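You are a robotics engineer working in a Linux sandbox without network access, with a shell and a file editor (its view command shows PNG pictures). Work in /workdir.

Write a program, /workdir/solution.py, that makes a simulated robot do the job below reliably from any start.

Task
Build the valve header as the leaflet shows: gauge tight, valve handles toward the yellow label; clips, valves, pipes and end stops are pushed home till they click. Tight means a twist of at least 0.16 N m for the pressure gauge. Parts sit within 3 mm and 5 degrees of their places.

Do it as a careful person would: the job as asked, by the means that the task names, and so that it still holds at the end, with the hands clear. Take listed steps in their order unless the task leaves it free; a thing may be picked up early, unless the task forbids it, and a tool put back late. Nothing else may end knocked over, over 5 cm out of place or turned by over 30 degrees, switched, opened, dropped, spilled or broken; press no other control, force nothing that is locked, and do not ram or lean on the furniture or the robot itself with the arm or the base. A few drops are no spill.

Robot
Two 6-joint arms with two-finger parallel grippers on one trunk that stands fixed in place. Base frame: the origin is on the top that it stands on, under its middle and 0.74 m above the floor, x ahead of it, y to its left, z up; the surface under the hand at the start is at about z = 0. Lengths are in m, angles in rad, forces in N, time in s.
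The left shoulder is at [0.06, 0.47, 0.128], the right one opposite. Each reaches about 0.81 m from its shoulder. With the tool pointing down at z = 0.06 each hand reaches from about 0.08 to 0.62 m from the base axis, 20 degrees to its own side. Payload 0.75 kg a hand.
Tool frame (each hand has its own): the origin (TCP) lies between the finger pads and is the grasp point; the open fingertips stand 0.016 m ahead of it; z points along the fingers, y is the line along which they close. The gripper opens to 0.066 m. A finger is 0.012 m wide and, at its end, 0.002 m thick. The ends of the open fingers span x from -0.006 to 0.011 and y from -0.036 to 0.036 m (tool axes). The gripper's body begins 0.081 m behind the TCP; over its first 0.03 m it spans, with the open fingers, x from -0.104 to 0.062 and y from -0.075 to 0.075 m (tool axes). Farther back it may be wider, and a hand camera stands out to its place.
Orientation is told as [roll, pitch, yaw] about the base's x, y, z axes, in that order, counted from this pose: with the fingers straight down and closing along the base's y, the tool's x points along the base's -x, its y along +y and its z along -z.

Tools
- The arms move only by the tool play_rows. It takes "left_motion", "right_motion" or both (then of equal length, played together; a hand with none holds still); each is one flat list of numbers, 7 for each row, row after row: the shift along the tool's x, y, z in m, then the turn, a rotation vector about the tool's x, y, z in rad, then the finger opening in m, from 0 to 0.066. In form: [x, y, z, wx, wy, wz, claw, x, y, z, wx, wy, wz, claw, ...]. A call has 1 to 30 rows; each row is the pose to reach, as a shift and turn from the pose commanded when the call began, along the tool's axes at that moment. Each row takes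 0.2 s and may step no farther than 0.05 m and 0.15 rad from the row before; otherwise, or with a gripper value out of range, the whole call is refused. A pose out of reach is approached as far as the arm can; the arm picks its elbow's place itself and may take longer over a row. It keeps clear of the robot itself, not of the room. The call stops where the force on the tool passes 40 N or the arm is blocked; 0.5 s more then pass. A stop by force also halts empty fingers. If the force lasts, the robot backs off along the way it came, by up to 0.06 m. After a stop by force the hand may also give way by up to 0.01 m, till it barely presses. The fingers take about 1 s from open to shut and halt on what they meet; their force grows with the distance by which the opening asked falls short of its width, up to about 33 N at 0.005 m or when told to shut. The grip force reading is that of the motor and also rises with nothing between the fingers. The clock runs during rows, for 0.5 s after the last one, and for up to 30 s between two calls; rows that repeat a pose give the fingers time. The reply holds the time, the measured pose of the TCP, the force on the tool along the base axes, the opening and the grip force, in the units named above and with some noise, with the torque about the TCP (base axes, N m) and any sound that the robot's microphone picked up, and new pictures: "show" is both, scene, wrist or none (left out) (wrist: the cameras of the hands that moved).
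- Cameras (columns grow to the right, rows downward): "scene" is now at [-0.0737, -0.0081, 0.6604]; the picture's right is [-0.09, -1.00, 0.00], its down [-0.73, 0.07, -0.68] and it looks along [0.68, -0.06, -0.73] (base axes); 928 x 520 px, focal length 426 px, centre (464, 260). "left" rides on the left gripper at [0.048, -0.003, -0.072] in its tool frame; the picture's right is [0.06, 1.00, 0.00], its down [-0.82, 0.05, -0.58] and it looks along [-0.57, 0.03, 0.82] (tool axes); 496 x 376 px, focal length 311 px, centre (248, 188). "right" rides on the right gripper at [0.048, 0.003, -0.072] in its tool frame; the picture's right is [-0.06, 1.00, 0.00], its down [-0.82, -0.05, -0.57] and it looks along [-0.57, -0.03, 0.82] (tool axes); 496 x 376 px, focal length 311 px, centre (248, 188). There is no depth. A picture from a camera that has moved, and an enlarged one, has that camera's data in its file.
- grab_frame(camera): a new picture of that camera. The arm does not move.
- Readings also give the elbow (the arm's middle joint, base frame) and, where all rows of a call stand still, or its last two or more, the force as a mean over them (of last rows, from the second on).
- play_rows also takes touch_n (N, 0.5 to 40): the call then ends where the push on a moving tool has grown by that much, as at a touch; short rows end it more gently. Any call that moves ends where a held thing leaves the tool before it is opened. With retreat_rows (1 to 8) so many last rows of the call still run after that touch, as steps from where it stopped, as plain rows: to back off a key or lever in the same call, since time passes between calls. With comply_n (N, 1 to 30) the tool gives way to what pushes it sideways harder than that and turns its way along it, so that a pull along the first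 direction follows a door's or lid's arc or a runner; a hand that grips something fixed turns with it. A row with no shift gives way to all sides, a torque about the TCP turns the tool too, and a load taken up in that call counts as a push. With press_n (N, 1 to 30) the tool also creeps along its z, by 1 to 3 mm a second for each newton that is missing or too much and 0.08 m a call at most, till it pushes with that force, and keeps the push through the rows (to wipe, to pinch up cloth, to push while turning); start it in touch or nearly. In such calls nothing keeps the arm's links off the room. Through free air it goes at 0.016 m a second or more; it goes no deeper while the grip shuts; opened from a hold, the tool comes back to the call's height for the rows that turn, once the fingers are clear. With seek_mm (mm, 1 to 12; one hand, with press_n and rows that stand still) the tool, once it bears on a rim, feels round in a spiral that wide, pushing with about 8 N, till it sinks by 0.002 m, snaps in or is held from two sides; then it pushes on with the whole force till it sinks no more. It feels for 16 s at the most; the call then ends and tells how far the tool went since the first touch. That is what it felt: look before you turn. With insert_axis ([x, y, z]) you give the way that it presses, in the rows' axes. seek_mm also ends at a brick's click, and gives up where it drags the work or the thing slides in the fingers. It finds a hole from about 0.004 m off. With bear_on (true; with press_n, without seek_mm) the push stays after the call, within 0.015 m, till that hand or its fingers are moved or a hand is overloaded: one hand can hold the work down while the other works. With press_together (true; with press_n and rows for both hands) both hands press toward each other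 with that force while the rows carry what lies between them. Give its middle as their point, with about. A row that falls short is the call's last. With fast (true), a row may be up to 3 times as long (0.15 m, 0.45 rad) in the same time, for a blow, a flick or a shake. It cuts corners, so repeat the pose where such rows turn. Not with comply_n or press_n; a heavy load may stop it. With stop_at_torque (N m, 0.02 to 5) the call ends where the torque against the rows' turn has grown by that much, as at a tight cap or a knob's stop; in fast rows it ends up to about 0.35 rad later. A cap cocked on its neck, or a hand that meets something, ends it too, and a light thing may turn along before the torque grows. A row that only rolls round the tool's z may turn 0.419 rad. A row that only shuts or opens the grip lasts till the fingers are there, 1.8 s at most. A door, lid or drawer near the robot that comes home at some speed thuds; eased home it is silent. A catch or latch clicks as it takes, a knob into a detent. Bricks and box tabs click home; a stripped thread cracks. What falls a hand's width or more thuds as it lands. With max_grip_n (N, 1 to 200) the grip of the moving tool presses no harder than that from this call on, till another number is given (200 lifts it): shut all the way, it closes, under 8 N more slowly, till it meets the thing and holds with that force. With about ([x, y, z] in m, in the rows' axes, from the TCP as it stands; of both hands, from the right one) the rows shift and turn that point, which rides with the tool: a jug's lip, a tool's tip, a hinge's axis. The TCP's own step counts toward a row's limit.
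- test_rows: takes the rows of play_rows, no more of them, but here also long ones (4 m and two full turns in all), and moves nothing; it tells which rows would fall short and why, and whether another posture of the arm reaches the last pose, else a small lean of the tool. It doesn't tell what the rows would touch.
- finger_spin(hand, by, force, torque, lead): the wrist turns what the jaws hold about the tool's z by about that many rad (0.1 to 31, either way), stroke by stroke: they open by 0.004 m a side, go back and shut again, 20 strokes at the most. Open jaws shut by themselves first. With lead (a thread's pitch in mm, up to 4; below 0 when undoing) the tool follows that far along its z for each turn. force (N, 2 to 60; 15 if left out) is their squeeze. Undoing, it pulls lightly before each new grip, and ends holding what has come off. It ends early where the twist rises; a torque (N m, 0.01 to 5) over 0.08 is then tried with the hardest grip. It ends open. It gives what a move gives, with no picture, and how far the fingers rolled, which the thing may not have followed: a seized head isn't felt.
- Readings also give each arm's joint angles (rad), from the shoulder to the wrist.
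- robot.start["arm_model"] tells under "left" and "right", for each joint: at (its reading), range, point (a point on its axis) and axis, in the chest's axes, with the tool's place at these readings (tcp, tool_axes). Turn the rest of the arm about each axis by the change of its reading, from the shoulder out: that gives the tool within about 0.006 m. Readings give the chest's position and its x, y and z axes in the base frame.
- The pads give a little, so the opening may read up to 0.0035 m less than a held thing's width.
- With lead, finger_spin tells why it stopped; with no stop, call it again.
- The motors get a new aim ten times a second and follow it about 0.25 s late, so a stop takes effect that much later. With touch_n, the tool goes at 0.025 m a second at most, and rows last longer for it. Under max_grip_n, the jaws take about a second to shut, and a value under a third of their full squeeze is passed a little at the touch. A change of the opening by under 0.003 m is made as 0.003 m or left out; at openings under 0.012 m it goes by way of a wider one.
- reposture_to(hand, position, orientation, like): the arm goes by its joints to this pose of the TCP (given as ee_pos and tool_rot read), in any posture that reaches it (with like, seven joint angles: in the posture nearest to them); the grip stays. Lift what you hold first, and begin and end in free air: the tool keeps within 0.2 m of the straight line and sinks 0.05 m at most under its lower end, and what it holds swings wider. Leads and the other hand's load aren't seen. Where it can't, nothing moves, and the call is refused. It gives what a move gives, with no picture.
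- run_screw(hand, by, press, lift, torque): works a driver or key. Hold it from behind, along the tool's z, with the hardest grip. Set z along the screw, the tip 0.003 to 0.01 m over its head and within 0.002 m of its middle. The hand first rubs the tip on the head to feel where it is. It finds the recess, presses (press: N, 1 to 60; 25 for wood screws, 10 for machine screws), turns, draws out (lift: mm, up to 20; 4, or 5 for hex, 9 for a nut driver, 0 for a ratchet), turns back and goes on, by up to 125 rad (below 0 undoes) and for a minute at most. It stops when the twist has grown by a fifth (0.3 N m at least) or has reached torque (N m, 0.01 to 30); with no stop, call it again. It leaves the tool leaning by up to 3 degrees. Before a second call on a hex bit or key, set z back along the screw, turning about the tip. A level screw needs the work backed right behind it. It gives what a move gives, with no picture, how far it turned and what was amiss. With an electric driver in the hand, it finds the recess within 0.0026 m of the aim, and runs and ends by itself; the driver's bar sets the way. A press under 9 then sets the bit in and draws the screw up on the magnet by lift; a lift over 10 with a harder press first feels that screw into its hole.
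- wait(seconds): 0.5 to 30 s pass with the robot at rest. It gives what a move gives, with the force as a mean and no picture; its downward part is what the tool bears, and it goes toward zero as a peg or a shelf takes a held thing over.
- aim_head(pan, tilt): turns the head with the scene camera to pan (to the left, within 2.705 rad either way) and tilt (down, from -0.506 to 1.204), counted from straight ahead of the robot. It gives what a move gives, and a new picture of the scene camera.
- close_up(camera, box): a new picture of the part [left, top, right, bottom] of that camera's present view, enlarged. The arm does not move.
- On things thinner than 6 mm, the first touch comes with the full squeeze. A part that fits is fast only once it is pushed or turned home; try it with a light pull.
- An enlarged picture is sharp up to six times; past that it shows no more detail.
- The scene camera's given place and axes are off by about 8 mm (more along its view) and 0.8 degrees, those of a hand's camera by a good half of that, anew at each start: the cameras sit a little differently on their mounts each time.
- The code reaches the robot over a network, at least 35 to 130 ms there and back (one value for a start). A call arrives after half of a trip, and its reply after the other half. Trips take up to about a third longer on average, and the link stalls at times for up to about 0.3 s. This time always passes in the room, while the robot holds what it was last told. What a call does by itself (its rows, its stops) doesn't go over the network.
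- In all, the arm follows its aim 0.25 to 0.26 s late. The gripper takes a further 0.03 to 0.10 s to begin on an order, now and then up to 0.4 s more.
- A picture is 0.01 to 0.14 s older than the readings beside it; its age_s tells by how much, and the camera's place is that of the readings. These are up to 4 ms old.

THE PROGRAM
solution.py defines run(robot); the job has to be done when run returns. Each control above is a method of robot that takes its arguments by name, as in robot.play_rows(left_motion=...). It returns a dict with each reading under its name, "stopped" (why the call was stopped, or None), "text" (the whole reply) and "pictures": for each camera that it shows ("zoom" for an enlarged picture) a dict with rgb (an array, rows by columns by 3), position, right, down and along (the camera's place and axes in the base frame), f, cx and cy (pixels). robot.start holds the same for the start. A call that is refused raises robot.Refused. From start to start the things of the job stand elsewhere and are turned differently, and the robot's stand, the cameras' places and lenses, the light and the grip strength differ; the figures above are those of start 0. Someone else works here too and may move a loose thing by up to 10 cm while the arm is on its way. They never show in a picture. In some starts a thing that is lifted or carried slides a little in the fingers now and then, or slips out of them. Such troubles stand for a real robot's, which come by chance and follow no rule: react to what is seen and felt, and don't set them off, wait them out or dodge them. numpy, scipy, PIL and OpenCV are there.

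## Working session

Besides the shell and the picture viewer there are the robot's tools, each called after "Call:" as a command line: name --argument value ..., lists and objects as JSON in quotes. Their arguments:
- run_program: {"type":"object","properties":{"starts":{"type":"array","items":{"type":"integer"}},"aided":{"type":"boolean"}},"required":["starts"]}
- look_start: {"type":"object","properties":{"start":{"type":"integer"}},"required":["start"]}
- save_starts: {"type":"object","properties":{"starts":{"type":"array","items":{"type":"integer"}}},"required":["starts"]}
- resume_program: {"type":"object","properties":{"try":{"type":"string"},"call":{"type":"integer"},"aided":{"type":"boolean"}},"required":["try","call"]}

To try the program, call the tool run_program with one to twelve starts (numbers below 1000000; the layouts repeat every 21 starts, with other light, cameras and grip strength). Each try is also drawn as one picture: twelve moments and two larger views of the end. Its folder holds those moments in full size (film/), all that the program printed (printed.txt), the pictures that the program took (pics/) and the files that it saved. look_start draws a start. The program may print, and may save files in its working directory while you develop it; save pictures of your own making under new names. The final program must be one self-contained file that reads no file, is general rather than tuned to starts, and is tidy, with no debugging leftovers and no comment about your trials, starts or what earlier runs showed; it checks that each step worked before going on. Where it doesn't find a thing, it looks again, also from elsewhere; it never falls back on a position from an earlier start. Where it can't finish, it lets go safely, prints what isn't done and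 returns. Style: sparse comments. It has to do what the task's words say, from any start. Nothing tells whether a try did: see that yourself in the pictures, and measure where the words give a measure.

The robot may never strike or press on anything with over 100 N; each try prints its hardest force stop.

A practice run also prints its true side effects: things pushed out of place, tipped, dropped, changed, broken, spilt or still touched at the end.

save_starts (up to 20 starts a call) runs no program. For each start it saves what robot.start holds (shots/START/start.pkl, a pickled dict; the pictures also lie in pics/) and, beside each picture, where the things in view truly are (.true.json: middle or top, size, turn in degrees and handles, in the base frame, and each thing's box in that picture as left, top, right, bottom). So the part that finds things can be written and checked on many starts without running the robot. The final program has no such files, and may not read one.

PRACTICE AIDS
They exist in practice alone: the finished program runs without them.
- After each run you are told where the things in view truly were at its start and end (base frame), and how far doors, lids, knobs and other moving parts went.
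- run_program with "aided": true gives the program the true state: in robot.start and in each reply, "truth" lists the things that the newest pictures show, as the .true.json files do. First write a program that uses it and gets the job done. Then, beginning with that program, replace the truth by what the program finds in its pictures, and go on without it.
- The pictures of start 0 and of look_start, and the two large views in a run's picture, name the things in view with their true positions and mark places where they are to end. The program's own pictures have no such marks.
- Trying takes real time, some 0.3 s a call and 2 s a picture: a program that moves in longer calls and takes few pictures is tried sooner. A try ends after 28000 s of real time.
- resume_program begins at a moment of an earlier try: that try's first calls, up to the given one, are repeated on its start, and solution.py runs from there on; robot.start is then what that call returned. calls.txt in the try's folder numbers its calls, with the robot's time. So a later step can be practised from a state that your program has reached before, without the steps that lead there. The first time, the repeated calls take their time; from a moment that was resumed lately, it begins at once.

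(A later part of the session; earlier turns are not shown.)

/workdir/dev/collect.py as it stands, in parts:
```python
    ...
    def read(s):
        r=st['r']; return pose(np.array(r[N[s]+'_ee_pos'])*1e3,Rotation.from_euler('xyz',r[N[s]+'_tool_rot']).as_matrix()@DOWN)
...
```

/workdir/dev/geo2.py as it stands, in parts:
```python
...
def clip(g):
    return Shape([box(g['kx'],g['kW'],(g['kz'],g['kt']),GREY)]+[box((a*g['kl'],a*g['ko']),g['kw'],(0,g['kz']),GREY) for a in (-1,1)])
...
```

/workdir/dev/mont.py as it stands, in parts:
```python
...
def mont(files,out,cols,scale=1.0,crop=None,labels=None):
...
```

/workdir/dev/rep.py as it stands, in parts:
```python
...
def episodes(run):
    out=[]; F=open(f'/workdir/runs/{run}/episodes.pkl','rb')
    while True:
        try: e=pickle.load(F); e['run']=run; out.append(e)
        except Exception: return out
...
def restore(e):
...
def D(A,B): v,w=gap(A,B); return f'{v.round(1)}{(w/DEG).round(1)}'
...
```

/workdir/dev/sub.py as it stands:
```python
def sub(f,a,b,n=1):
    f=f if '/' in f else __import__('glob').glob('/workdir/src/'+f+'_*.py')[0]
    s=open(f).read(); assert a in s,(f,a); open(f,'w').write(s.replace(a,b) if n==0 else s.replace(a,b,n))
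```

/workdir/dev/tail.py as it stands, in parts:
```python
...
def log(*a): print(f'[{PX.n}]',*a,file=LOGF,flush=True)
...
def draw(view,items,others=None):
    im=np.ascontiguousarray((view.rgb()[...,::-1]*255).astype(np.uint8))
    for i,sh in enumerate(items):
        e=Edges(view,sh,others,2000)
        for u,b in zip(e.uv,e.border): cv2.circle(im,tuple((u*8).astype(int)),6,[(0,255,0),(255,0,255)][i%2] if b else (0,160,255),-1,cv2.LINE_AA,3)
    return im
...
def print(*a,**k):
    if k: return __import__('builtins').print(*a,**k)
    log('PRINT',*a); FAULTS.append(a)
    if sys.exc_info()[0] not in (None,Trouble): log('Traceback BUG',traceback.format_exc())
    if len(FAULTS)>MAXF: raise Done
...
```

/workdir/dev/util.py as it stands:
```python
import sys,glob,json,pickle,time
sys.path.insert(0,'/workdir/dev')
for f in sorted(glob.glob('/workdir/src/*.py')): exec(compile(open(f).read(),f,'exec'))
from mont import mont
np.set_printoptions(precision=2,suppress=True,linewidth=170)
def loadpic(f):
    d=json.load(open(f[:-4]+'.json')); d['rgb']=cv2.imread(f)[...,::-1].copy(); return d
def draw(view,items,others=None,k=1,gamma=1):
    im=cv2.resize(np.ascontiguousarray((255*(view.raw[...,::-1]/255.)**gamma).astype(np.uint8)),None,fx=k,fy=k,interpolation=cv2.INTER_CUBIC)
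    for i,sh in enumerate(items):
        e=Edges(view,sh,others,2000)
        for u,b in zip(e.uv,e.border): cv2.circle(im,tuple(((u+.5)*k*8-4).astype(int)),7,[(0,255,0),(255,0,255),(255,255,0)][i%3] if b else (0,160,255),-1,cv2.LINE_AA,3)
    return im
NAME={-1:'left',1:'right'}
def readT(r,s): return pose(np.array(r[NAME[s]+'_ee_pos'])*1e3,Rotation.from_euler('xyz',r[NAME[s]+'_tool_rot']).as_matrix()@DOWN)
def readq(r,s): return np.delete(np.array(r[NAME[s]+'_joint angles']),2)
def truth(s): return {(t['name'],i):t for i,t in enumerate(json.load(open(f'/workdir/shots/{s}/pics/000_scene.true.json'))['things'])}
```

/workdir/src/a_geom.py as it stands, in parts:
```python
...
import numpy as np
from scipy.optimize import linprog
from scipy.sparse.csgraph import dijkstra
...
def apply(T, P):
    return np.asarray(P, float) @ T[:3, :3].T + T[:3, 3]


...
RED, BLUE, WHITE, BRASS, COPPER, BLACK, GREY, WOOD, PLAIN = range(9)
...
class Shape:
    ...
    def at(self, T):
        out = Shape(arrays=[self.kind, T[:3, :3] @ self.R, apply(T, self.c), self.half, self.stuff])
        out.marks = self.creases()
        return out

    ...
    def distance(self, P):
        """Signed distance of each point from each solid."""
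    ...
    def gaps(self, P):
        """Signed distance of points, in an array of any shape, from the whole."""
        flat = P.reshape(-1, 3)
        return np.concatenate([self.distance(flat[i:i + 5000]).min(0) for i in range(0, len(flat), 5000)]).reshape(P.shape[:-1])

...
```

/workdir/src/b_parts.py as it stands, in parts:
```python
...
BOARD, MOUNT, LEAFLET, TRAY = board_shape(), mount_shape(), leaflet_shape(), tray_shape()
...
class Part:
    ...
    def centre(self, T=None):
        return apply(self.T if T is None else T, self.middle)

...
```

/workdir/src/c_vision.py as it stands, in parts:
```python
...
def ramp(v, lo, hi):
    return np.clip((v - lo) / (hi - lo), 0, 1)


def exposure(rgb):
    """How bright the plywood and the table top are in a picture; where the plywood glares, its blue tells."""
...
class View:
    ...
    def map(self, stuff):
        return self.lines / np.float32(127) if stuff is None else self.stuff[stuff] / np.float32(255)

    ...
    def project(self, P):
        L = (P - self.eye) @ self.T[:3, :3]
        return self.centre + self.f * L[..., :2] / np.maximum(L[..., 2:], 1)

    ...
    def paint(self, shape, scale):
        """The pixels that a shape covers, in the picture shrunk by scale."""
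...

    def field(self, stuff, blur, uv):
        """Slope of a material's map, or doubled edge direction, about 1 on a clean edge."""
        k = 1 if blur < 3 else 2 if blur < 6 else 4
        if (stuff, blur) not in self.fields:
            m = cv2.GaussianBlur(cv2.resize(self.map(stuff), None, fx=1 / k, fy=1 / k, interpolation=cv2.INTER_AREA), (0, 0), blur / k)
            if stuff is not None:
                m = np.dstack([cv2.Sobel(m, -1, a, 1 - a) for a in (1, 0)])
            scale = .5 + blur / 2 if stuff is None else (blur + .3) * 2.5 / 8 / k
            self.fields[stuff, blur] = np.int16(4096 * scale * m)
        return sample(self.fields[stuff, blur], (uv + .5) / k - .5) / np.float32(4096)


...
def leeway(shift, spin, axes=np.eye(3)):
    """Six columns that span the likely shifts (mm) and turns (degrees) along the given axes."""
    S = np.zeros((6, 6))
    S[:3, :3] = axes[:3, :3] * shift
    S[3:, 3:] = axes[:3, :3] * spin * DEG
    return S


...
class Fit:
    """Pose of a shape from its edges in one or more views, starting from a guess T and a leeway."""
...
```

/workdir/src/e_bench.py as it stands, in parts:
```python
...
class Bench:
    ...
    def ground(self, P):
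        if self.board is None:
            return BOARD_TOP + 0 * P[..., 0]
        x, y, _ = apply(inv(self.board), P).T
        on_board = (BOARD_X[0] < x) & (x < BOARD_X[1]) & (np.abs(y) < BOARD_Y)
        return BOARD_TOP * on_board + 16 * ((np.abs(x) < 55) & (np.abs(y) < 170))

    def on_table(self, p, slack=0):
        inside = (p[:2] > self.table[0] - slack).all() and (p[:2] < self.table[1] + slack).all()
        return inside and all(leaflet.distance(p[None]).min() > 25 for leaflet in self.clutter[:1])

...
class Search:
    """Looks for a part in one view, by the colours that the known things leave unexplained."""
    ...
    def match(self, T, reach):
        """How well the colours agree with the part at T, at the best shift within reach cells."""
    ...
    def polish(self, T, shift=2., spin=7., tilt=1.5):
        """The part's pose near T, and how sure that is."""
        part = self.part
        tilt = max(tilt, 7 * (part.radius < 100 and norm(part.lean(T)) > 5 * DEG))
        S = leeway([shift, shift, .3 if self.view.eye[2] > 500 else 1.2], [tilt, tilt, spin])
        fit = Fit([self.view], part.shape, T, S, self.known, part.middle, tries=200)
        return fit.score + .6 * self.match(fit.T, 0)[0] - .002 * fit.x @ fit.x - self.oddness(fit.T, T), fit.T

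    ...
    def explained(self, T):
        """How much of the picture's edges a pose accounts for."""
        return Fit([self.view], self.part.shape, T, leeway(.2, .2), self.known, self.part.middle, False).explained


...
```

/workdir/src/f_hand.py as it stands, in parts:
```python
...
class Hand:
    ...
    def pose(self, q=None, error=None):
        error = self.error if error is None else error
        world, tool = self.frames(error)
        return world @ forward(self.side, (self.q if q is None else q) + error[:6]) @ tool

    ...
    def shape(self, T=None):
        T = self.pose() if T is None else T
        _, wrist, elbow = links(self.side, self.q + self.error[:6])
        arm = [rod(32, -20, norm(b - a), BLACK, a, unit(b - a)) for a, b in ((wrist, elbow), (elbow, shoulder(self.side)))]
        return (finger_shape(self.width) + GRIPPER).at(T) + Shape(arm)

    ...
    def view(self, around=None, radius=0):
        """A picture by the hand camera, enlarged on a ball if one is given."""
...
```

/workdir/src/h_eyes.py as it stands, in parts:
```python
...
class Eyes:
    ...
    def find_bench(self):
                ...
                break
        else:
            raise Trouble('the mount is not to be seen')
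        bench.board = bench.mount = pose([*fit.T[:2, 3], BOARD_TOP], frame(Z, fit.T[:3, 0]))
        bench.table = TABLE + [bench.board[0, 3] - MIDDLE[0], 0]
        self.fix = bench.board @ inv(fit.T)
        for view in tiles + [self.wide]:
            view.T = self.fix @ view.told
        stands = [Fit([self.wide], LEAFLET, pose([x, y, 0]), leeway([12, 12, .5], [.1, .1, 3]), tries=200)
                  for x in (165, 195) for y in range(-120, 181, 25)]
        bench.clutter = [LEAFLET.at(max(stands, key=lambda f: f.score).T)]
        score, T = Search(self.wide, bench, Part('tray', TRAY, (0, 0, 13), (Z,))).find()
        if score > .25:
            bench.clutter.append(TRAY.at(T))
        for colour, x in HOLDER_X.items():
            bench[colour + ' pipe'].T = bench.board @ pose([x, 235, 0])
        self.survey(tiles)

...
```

```bash
cd /workdir && cat > /tmp/e.py <<'E'
exec(open('dev/sub.py').read())
sub('h','''        stands = [Fit([self.wide], LEAFLET, pose([x, y, 0]), leeway([12, 12, .5], [.1, .1, 3]), tries=200)
                  for x in (165, 195) for y in range(-120, 181, 25)]''','''        stands = [Fit([self.wide], LEAFLET, pose([bench.board[0, 3] - x, y, 0]), leeway([12, 12, .5], [.1, .1, 3]), tries=200)
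                  for x in (230, 260) for y in range(-120, 181, 25)]''')
sub('e','''        return inside and all(leaflet.distance(p[None]).min() > 25 for leaflet in self.clutter[:1])''',
'''        return inside and (self.ground(p) > 0 or all(leaflet.gaps(p) > 25 for leaflet in self.clutter[:1]))''')
E
python3 /tmp/e.py; grep -m3 -n "mount\|PRINT" runs/045_start62/log.txt | cut -c1-150; head -8 runs/045_start62/calls.txt
cat > /tmp/g.py <<'E'
exec(open('/workdir/dev/rep.py').read())
run='067_start221'; ims=[]
for e in episodes(run):
    if e['name']=='spot' and 88<e['n']<150:
        job,a,k=restore(e); view,part,hidden,T,enough=a
        s=Search(view,job.bench,part,hidden,part.centre(T)); sc,A=s.polish(T,3)
        rgb=view.rgb(); uv=view.project(apply(A,[0,0,18.5])).astype(int); c=rgb[uv[1]-5:uv[1]+5,uv[0]-5:uv[0]+5].mean((0,1))
        print(e['n'],view.gain,'score %.2f match %.2f edges %.1f'%(sc,s.match(A,0)[0],s.explained(A)),D(T,A),'level %.2f'%exposure(rgb),c,'grey %.2f'%view.map(GREY)[uv[1],uv[0]])
        ims+=[draw(view,[part.shape.at(A)],hidden),cv2.cvtColor(view.stuff[GREY],cv2.COLOR_GRAY2BGR)]
mont(ims[:12],'/tmp/m.png',4,.7)
E
python3 /tmp/g.py
```

```text
1 1.5 s reposture_to
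2 3.6 s reposture_to
3 4.7 s aim_head
4 4.9 s close_up
5 5.2 s close_up
6 5.4 s close_up
7 9.9 s close_up
8 12.1 s close_up
92 [1.01 1.01 1.  ] score 0.13 match -0.25 edges 7.1 [-2.7 -3.4  0. ][-0.2  0.  -0.4] level 0.72 [0.71 0.7  0.66] grey 0.00
99 [1.01 1.01 1.  ] score 0.12 match -0.20 edges 6.7 [-0.5 -2.1 -0.6][-0.4  0.3 -0.2] level 1.00 [0.72 0.73 0.71] grey 0.00
106 [1.01 1.01 1.  ] score 0.07 match -0.22 edges 5.9 [-1.8 -5.3 -0.1][-0.1  0.2  0.1] level 0.95 [0.74 0.76 0.73] grey 0.00
113 [1.01 1.01 1.  ] score -0.01 match -0.12 edges 0.3 [ 3.7  4.3 -0.5][-0.1  0.1 -0.2] level 0.72 [0.57 0.57 0.54] grey 0.00
120 [1.01 1.01 1.  ] score -0.02 match -0.26 edges 2.1 [ 1.  -0.2 -0. ][ 0.6 -0.3 -0.1] level 0.72 [0.6  0.61 0.58] grey 0.00
127 [1.01 1.01 1.  ] score 0.10 match -0.28 edges 7.0 [-0.8 -2.5 -1.1][-0.1  0.2  0.4] level 0.72 [0.79 0.78 0.73] grey 0.00
134 [1.01 1.01 1.  ] score 0.10 match -0.22 edges 6.1 [-1.3 -5.1 -1.5][ 0.  -0.1 -0.1] level 0.91 [0.71 0.73 0.7 ] grey 0.00
141 [1.01 1.01 1.  ] score 0.39 match 0.09 edges 12.0 [-0.2 -1.8 -0.2][-0.1  0.5 -0.4] level 0.97 [0.65 0.67 0.64] grey 0.57
144 [1.01 1.01 1.  ] score 0.53 match 0.29 edges 13.8 [-0.2  0.3 -0.1][ 0.3  0.  -0. ] level 1.04 [0.64 0.66 0.63] grey 0.84
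```

View /tmp/m.png

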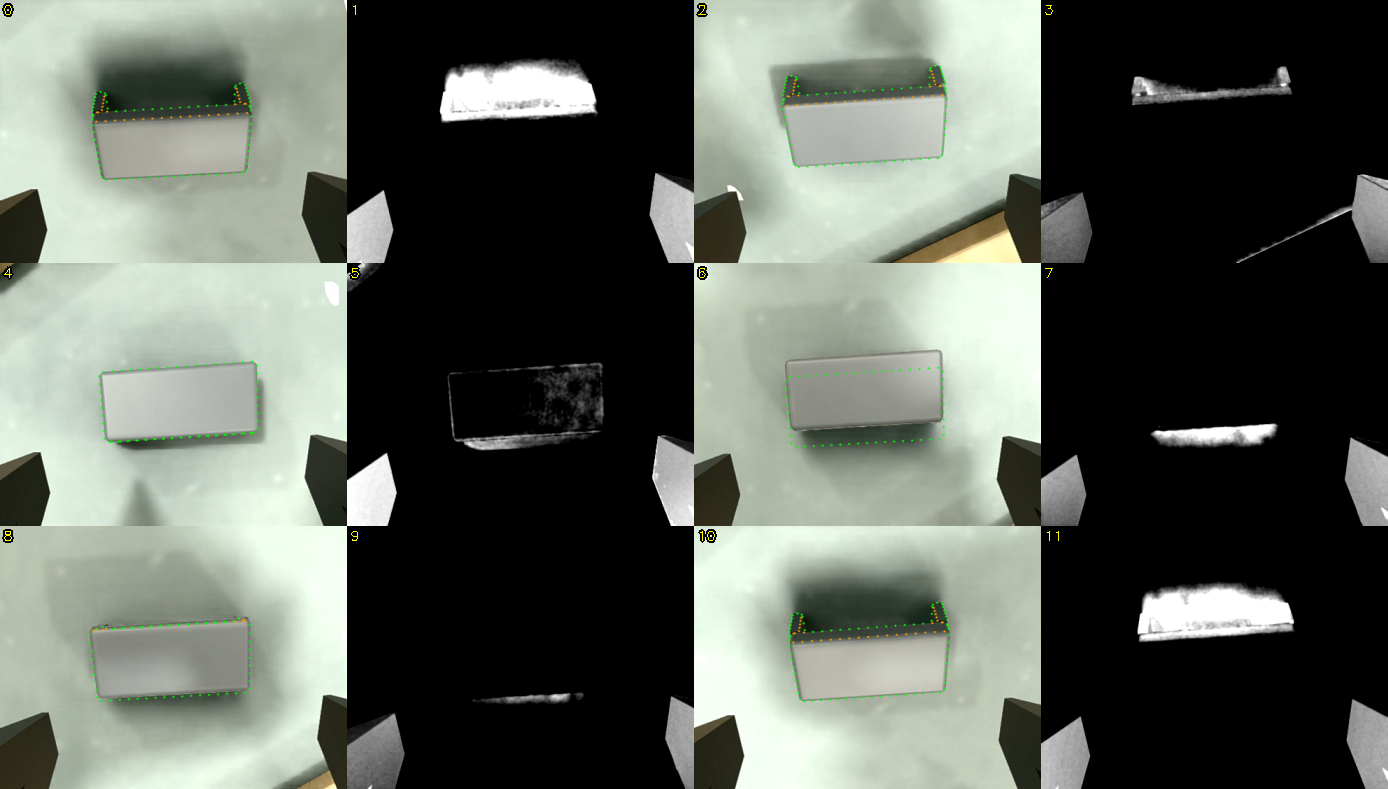

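```bash
cd /workdir && cat > /tmp/e.py <<'E'
exec(open('dev/sub.py').read())
sub('a','from scipy.optimize','from scipy.ndimage import gaussian_filter\nfrom scipy.optimize')
sub('c','''    def field(self, stuff''','''    def learn(self, stuff, shape, hidden):
        """Makes a material's map anew, from the colours within and round about a shape that is made of it."""
        body, free = self.paint(shape, 1), self.paint(hidden, 1) == 0
        depth = np.subtract(*(cv2.distanceTransform(m, cv2.DIST_L2, 3) for m in (body, 1 - body))) / np.sqrt(body.sum() + 1)
        r, g, b = cv2.split(2 * np.log(cv2.GaussianBlur(self.smooth, (0, 0), 1.)))
        bins = tuple(np.clip(v + 20, 0, 39).astype(int) for v in (g * 12 + 19, (g - (r + b) / 2) * 130, (b - r) * 35))
        odds = []
        for zone in (free & (depth > .12), free & (depth < -.15) & (depth > -.6)):
            counts = np.zeros((40,) * 3)
            np.add.at(counts, tuple(a[zone] for a in bins), 1 / (zone.sum() + 1))
            odds.append(gaussian_filter(counts, (1.5, .8, .8)))
        share = (odds[0] / (odds[0] + odds[1] + 2e-5))[bins]
        self.stuff[stuff] = np.uint8(255 * ramp(share, .55, .9))
        self.fields = {key: field for key, field in self.fields.items() if key[0] != stuff}

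    def field(self, stuff''')
E
python3 /tmp/e.py
cat > /tmp/g.py <<'E'
exec(open('/workdir/dev/rep.py').read())
run='067_start221'; ims=[]
for e in episodes(run):
    if e['name']=='spot' and 88<e['n']<150:
        job,a,k=restore(e); view,part,hidden,T,enough=a; t0=time.time()
        view.learn(GREY,part.shape.at(T),hidden); dt=time.time()-t0
        s=Search(view,job.bench,part,hidden,part.centre(T)); sc,A=s.polish(T,3)
        print(e['n'],'score %.2f match %.2f edges %.1f'%(sc,s.match(A,0)[0],s.explained(A)),D(T,A),'%.2fs'%dt)
        ims+=[draw(view,[part.shape.at(A)],hidden),cv2.cvtColor(view.stuff[GREY],cv2.COLOR_GRAY2BGR)]
mont(ims[:12],'/tmp/m.png',4,.7)
E
python3 /tmp/g.py
```

```text
92 score 0.76 match 0.60 edges 14.5 [-2.6 -3.3  0.2][-0.4 -0.2 -0.3] 0.01s
99 score 0.65 match 0.55 edges 13.3 [-0.6 -2.1 -0.5][-0.2  0.  -0.3] 0.01s
106 score 0.84 match 0.70 edges 16.1 [-1.8 -5.3 -0.2][-0.1  0.2  0.1] 0.01s
113 score 0.81 match 0.68 edges 11.3 [ 0.7 -0.8 -0.7][-0.9  0.6 -0.3] 0.01s
120 score 0.83 match 0.69 edges 15.0 [ 0.7 -0.7 -0. ][ 0.6 -0.4 -0.2] 0.01s
127 score 0.75 match 0.64 edges 15.8 [-0.3 -2.  -0.3][ 0.5 -0.3  0.4] 0.01s
134 score 0.70 match 0.64 edges 13.0 [-1.3 -5.2 -1.3][ 0.2 -0.3 -0.1] 0.01s
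141 score 0.62 match 0.47 edges 15.1 [-0.4 -2.1  0.1][-0.5  0.2 -0.8] 0.01s
144 score 0.69 match 0.51 edges 16.8 [-0.5  0.   0.2][0.1 0.1 0. ] 0.01s
```

View /tmp/m.png

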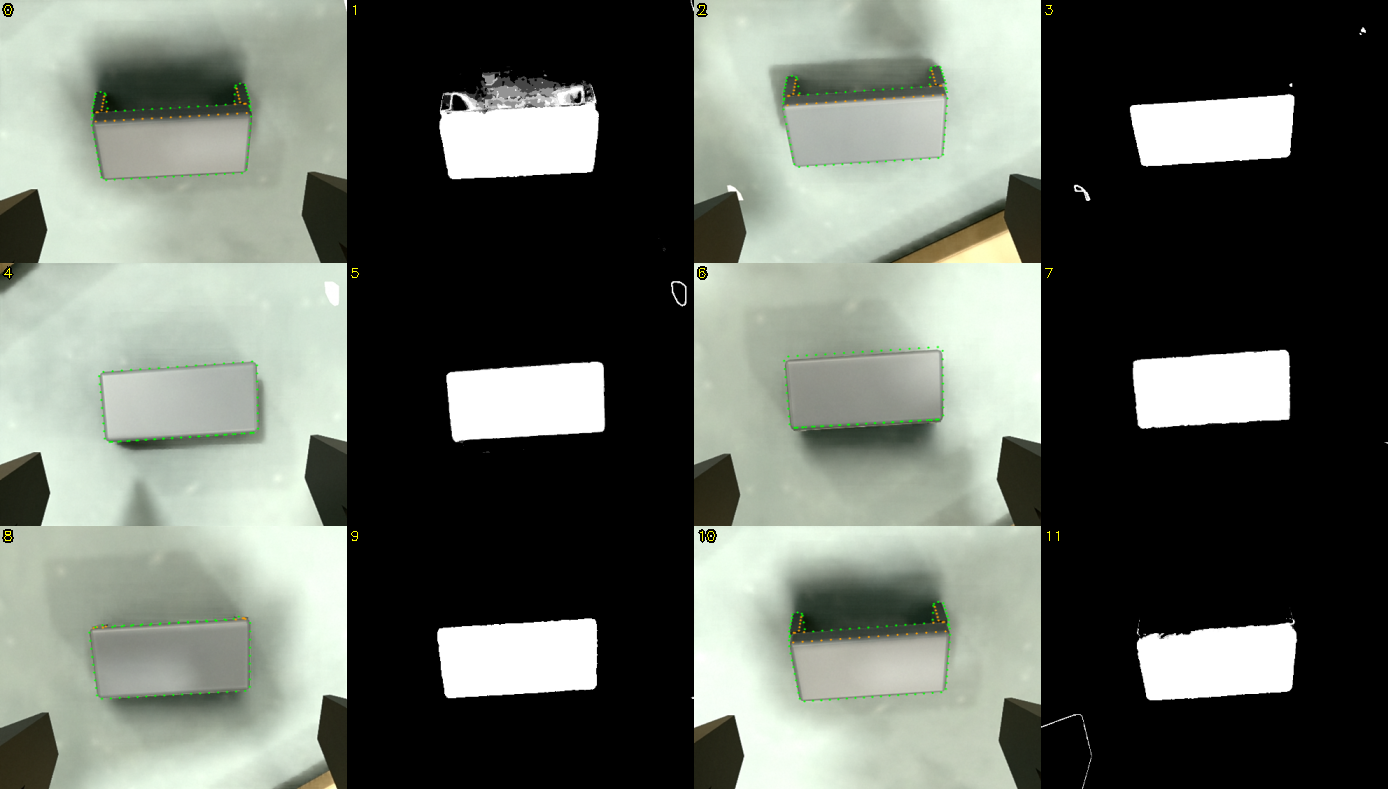

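```bash
cd /workdir && wc -l src/*.py && cat mk.sh && cat src/h_eyes.py
```

```text
   239 src/a_geom.py
   156 src/b_parts.py
   292 src/c_vision.py
   116 src/d_arm.py
   205 src/e_bench.py
   312 src/f_hand.py
   357 src/g_plan.py
   283 src/h_eyes.py
   511 src/i_job.py
  2471 total
#!/bin/bash
cd /workdir; cat src/*.py "$@" > solution.py
python3 dev/names.py


# ---------------------------------------------------------------- looking

# how far a held part may have slid (mm), swung and rolled (degrees), and by how much better it then has to fit
SWAYS = [(2, .1, 0, 1), (2.5, 6, 0, 1.08), (5, 14, 0, 1.17), (8, 25, 0, 1.25)] + [(3, 4, a, 1.25) for a in (-10, 10, -22, 22)]


class Eyes:
    """Keeps the bench and the hands' true poses up to date from pictures."""

    def __init__(self, robot, bench, hands):
        self.robot, self.bench, self.hands = robot, bench, hands
        self.gain, self.fix = 1., np.eye(4)

    def arms(self):
        return join([hand.shape() for hand in self.hands])

    def scene(self, around, radius):
        view = View(enlarge(self.robot, 'scene', self.wide.T, self.wide, around, radius, 6), self.gain)
        view.T = self.fix @ view.told
        return view

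    def tiles(self, x=450., y=230.):
        return [self.scene(np.array([x, side * y, 20]), 165) for side in (1, -1)]

    def find_bench(self):
        """Finds the mount and what stands about, and by them how the scene camera sits."""
        bench, mount = self.bench, Part('mount', MOUNT, (0, 0, 16), (Z,))
        mount.stuffs = [WHITE]
        for pan, tilt in ((0, .85), (0, .8), (.08, .9), (-.08, .85)):
            picture = self.robot.aim_head(pan=pan, tilt=tilt)['pictures']['scene']
            self.wide, self.fix = View(picture), np.eye(4)
            self.gain = white_balance(self.scene(MIDDLE, 120).raw)
            self.wide, tiles = View(picture, self.gain), self.tiles()
            guesses = [pose(MIDDLE + [x, y, 0]) for x in (-40, 0, 40) for y in range(-160, 161, 40)]
            for _, T in Search(self.wide, Bench(), mount).candidates():
                guesses.append(pose([T[0, 3], T[1, 3], BOARD_TOP], frame(Z, T[:3, 0] * np.sign(T[0, 0]))))
            fit = max((Fit([self.wide], BOARD + MOUNT, T, leeway(10, 1.5), tries=300) for T in guesses), key=lambda f: f.score)
            fit = Fit(tiles, BOARD + MOUNT, fit.T, leeway(3, .3))
            if fit.score > .25:
                break
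        else:
            raise Trouble('the mount is not to be seen')
        bench.board = bench.mount = pose([*fit.T[:2, 3], BOARD_TOP], frame(Z, fit.T[:3, 0]))
        bench.table = TABLE + [bench.board[0, 3] - MIDDLE[0], 0]
        self.fix = bench.board @ inv(fit.T)
        for view in tiles + [self.wide]:
            view.T = self.fix @ view.told
        stands = [Fit([self.wide], LEAFLET, pose([bench.board[0, 3] - x, y, 0]), leeway([12, 12, .5], [.1, .1, 3]), tries=200)
                  for x in (230, 260) for y in range(-120, 181, 25)]
        bench.clutter = [LEAFLET.at(max(stands, key=lambda f: f.score).T)]
        score, T = Search(self.wide, bench, Part('tray', TRAY, (0, 0, 13), (Z,))).find()
        if score > .25:
            bench.clutter.append(TRAY.at(T))
        for colour, x in HOLDER_X.items():
            bench[colour + ' pipe'].T = bench.board @ pose([x, 235, 0])
        self.survey(tiles)

    def spot(self, view, part, hidden, T, enough):
        """Looks for a part in a hand's view, first where it is thought to be; None if it is not there."""
        known = part.centre(T)
        search = Search(view, self.bench, part, hidden, known)

        def likeliest(poses):
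            found = [(score, search.explained(A), A) for score, A in (search.polish(A, 3) for A in poses)]
            return max(found, key=lambda f: f[0] + f[1] / 20 - .3 * (norm(part.centre(f[2]) - known) > 35))

        score, edges, T = likeliest(search.variants(T))
        better, A = search.find() if score < enough else (0, None)
        if A is not None:
            better, more, A = likeliest(search.variants(A)) if part.kind == 'header' else (better, search.explained(A), A)
            if better > score + .12 * (unlike(part, A, T) > 1) and more > edges:
                score, T = better, A
        return T if score > .25 or edges > 9 else None

    def ends(self, view, part, T, hidden):
        """The pose T as the twin nearest to the known one, unless a valve's collars or the gauge's dial tell otherwise."""
        twins = [np.eye(4), LOOKALIKE[part.kind]] if part.kind in LOOKALIKE else part.twins
        if part.T is None:
            part.lead = 0.
        else:
            T = max(T @ np.array(twins), key=lambda A: np.trace(A[:3, :3].T @ part.T[:3, :3]))
        if part.kind not in LOOKALIKE:
            return T
        others = self.bench.shape(part).near(part.centre(T), 90) + hidden
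        if part.kind == 'gauge':
            poses, lead = T @ np.array(twins), part.lead + self.dial(view, T, others)
        else:
            S = leeway([1, 1, .3], [1.5, 1.5, 2])
            fits = [Fit([view], part.shape, T @ A, S, others, part.middle, tries=150) for A in twins]
            poses, lead = [fit.T for fit in fits], part.lead + fits[0].score - fits[1].score
        part.lead = abs(lead)
        return poses[int(lead < 0)]

    def dial(self, view, T, others):
        """How the gauge's face in view agrees with the pose T, from -1 to 1: the dial is printed and the back blank."""
        toward = unit(view.eye - apply(T, 45 * Z)) @ T[:3, 0]
        y, z = np.mgrid[-14:14.1:.5, -14:14.1:.5]
        P = apply(T, np.c_[np.full(y.size, 11 * np.sign(toward)), y.ravel(), 45 + z.ravel()])
        uv = view.project(P)
        seen = view.inside(uv) & (others.cast(view.eye, P)[1] > .95)
        rgb = view.rgb()
        face = sample(rgb[..., 1], uv.reshape(*y.shape, 2))
        ink = (cv2.medianBlur(np.uint8(255 * face), 13) / 255 - face).ravel() > .15 * exposure(rgb)
        return (2 * ramp(np.mean(ink & seen), .01, .05) - 1) * seen.mean() ** 4 * np.sign(toward) * ramp(abs(toward), .25, .5)

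    def note(self, part, T, eye):
        raised = part.foot(T) > RAISED or part.kind == 'pipe' and abs(T[2, 2]) > .9
        part.T = T if raised else self.bench.settled(part, T, part.centre(T) - eye)

    def survey(self, tiles=None):
        """Looks for all loose parts with the scene camera."""
        tiles, hidden = tiles or self.tiles(), self.arms()
        loose = [p for p in self.bench.parts if not p.home and all(hand.held is not p for hand in self.hands)]
        for part in loose:
            if part.T is not None and part.foot(part.T) < RAISED:
                view = min(tiles, key=lambda v: norm(v.project(part.centre()) - v.size / 2))
                search = Search(view, self.bench, part, hidden)
                if search.visible(part.T) > .5 and search.polish(part.T)[0] < FOUND:
                    part.forget()
        for part in loose:
            if part.T is None:
                part.hints = [part.last] * (part.last is not None) + self.scan(tiles, part, hidden)
                self.inspect(part, part.hints)
        lost = [part for part in loose if part.T is None]
        corners = lost and self.tiles(290., 370.)
        for part in lost:
            hints = self.scan(corners, part, hidden)
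            self.inspect(part, hints)
            part.hints += hints[:1]

    def scan(self, views, part, hidden):
        found = [f for view in views for f in Search(view, self.bench, part, hidden).candidates() if f[0] > .2]
        return [T for _, T in sorted(found, key=lambda f: -f[0])[:3]]

    def inspect(self, part, poses, hand=None):
        """Close looks at where a part may be, from the head or from a hand."""
        look, hidden = (hand.view, self.carried(hand)) if hand else (self.scene, self.arms())
        found = [(FOUND, None, None)]
        for T in poses:
            view = look(part.centre(T), part.radius + 25)
            search = Search(view, self.bench, part, hidden, part.centre(T))
            score, T = surest([search.polish(T, 3), search.find()])
            if score > SURE or score > FOUND and all(norm(part.centre(T) - p) > 25 for p in part.missed):
                found.append((score, T, view))
            if score > SURE:
                break
        _, T, view = surest(found)
        if T is not None:
            self.note(part, self.ends(view, part, T, hidden), view.eye)

    def seated(self, part):
        """Whether the head sees a part sit straight where it was put; if not, it is taken as it lies, or as lost."""
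        spot, arms = part.centre(), self.arms()
        view = self.scene(spot, part.radius + 30)
        around = self.bench.shape(part).near(spot, part.radius + 60)
        sight = Fit([view], around, np.eye(4), leeway(1.5, .1), arms + part.shape.at(part.T), spot, tries=250)
        view.T = inv(sight.T) @ view.T
        S = leeway([.4, 1.5, 2], [1, .5, .1]) if part.kind == 'header' else leeway([1, 1, 3], [7, 7, 5])
        fit = Fit([view], part.shape, part.T, S, arms + around, part.middle, tries=500)
        if fit.score < .22:
            return part.forget()
        if fit.T[2, 2] < np.cos((1.5 if part.kind == 'header' else 10) * DEG) or fit.T[2, 3] > part.T[2, 3] + 7:
            part.T = fit.T
            return False
        if part.kind == 'gauge' and self.dial(view, part.T, arms + around) < -.5:
            part.T = part.T @ LOOKALIKE['gauge']
            return False
        if part.kind == 'header':
            part.T = shifted(part.T, np.clip(fit.T[1, 3] - part.T[1, 3], -2.5, 2.5) * Y)
        return True

    def leans(self):
        """Sees how the fitted valves, with all that is on them, lean in their play."""
        spot, arms = apply(self.bench['header'].T, [0, SPIGOT_Y['white'], 70]), self.arms()
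        view = self.scene(spot, 85)
        around = self.bench.shape().near(spot, 110)
        sight = Fit([view], around.only(around.stuff != WOOD), np.eye(4), leeway([1.5, 1.5, 4], .6, view.T), arms, spot, tries=250)
        view.T = inv(sight.T) @ view.T
        for colour in COLOURS:
            stack = [p for p in self.bench.parts if p.home and p.colour == colour]
            fit = Fit([view], join([p.shape.at(p.T) for p in stack]), np.eye(4), leeway(.25, [1.5, 1.5, .1]),
                      arms + self.bench.shape(*stack).near(spot, 110), self.bench[colour + ' valve'].T[:3, 3], tries=250)
            for part in stack if fit.score > .25 else ():
                part.T = fit.T @ part.T

    def facing(self, hand, valve):
        """Sees from a hand which way a fitted valve faces."""
        self.locate(hand)
        view, hidden = hand.view(valve.centre(), valve.radius), self.carried(hand) + self.bench.shape(valve).near(valve.centre(), 90)
        T = Fit([view], valve.shape, valve.T, leeway(1.2, [1, 1, .1]), hidden, tries=200).T
        valve.T = pose(valve.T[:3, 3], frame(Z, self.handle(view, valve, T, hidden)[:3, 0]))

    def carried(self, hand):
        shape = finger_shape(hand.width).at(hand.pose())
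        return shape + (hand.held and hand.held.shape.at(hand.pose() @ inv(hand.grip)))

    def locate(self, hand, view=None, without=None):
        """Corrects the hand's pose by what its camera shows of the bench."""
        view = view or hand.view()
        T, S = hand.pose(), hand.leeway()
        view.T = T @ hand.lens
        world = self.bench.shape(hand.held, without).near(T[:3, 3], 450)
        rough = np.abs(S[:3]).max() > 4
        fits = [Fit([view], world, np.eye(4), S, self.carried(hand), T[:3, 3], tries=1200 if rough else 400) for _ in range(1 + 2 * rough)]
        fit = max(fits, key=lambda f: f.score)
        if fit.score > .2 and fit.count > 40:
            hand.correct(inv(fit.T) @ T, 4 * fit.cov + np.diag([.3] * 3 + [.1 * DEG] * 3) ** 2)
            view.T = hand.pose() @ hand.lens
        return view

    def calibrate(self, hand, shots):
        """From pictures with joint angles and openings: how the camera sits on the hand, then the arm's errors."""
        hand.gain = white_balance(np.concatenate([picture['rgb'] for picture, _, _ in shots]))
        views = [View(picture, hand.gain) for picture, _, _ in shots]
        fingers = [finger_shape(width, False) for _, _, width in shots]
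        for view in views:
            view.T = hand.told_lens
        shifts = [Fit([view], shape, np.eye(4), leeway(5, .2)).T[:3, 3] for view, shape in zip(views, fingers)]
        T, S = pose(np.median(shifts, 0)), leeway(1.5, .3)
        for view, shape in zip(views, fingers):
            fit = Fit([view], shape, T, S, search=False)
            T, S = fit.T, np.linalg.cholesky(2 * fit.cov)
        hand.lens, hand.wide = inv(T) @ hand.told_lens, views[0]
        now = hand.q, hand.width
        for view, (_, hand.q, hand.width) in zip(views, shots):
            self.locate(hand, view)
        hand.q, hand.width = now

    def refit_grip(self, hand, views, sways=SWAYS):
        """Finds how the held part sits in the fingers; that it has turned there is believed only where it shows well."""
        part, T = hand.held, hand.pose()
        others = hand.shape() + self.bench.shape(part).near(T[:3, 3], 120)
        pad, fits = apply(hand.grip, PAD), []
        rolls = hand.width < {'header': 20, 'valve': 27}.get(part.kind, 0)
        for shift, spin, roll, toll in sways:
            if roll and (not rolls or surest(fits)[1].score > .35):
                break
            S = leeway([shift, .6, shift], [4 if roll else 1.5, spin, 4 if roll else 1.5], T)
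            fit = Fit(views, part.shape, T @ inv(hand.grip) @ turn(roll * DEG * Z, pad), S, others, pad)
            fits.append(((fit.explained + 12) / toll ** (3 if part.kind == 'clip' and hand.width > 40 else 1), fit))
            if fit.score > .5:
                break
        _, fit = surest(fits)
        if fit.score > .15:
            hand.grip = inv(fit.T) @ T
        return fit

    def handle(self, view, valve, T, hidden):
        """The valve's pose T, turned about its axis to where the handle shows."""
        shape, others = handle_shape(COLOURS[valve.colour]), hidden + valve.shape.only(valve.shape.c[:, 0] < 5).at(T)
        fits = [Fit([view], shape, T @ turn(a * DEG * Z), leeway(.2, [.1, .1, 2], T), others, 31 * Z, False) for a in range(-15, 16, 3)]
        turns = np.array([gap(T, fit.T)[1] @ T[:3, 2] for fit in fits])
        merit = np.array([fit.score for fit in fits]) - .4 * turns ** 2
        return T @ turn(turns[merit.argmax()] * (merit.max() > .08) * Z)

    def check_grip(self, hand):
        part = hand.held
        return self.refit_grip(hand, [hand.view(part.centre(hand.pose() @ inv(hand.grip)), part.radius + 8)]).score

    def held_pose(self, hand, spot, reach):
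        """The held part's pose against what lies within reach of a spot, seen from the hand and from the head."""
        part = hand.held
        target = self.bench.shape(part).near(spot, reach + 30)
        target = target.only(target.stuff != WOOD)
        near, far = hand.view(spot + 6 * Z, max(reach, 45)), self.scene(spot + 15 * Z, reach + 20)
        aim = Fit([near], target, np.eye(4), leeway(1.2, .3), self.carried(hand), spot, tries=250)
        off, cov = (aim.T, 2 * aim.cov) if aim.score > .2 else (np.eye(4), aim.S @ aim.S.T)
        arms = hand.other.shape() + hand.shape(inv(off) @ hand.pose())
        sight = Fit([far], target, np.eye(4), leeway(1.5, .1), arms + part.shape.at(hand.pose() @ inv(hand.grip)), spot, tries=250)
        far.T = off @ inv(sight.T) @ far.T
        self.refit_grip(hand, [near] + [far] * (sight.score > .2))
        grip = self.refit_grip(hand, [near], [(1, .1, 0, 1)])
        if part.kind == 'valve':
            hand.grip = inv(self.handle(near, part, hand.pose() @ inv(hand.grip), grip.others)) @ hand.pose()
        T = hand.pose() @ inv(hand.grip)
        if sight.score > .2:
            cov = cov + moved_cov(grip.cov, spot - grip.about) * 2 + np.diag([.3] * 3 + [.3 * DEG] * 3) ** 2
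            fit = Fit([far], part.shape, T, np.linalg.cholesky(cov), (arms + target).at(off), apply(inv(T), spot), tries=250)
            if fit.score > .2:
                T = fit.T
        return inv(off) @ T, grip.score
```

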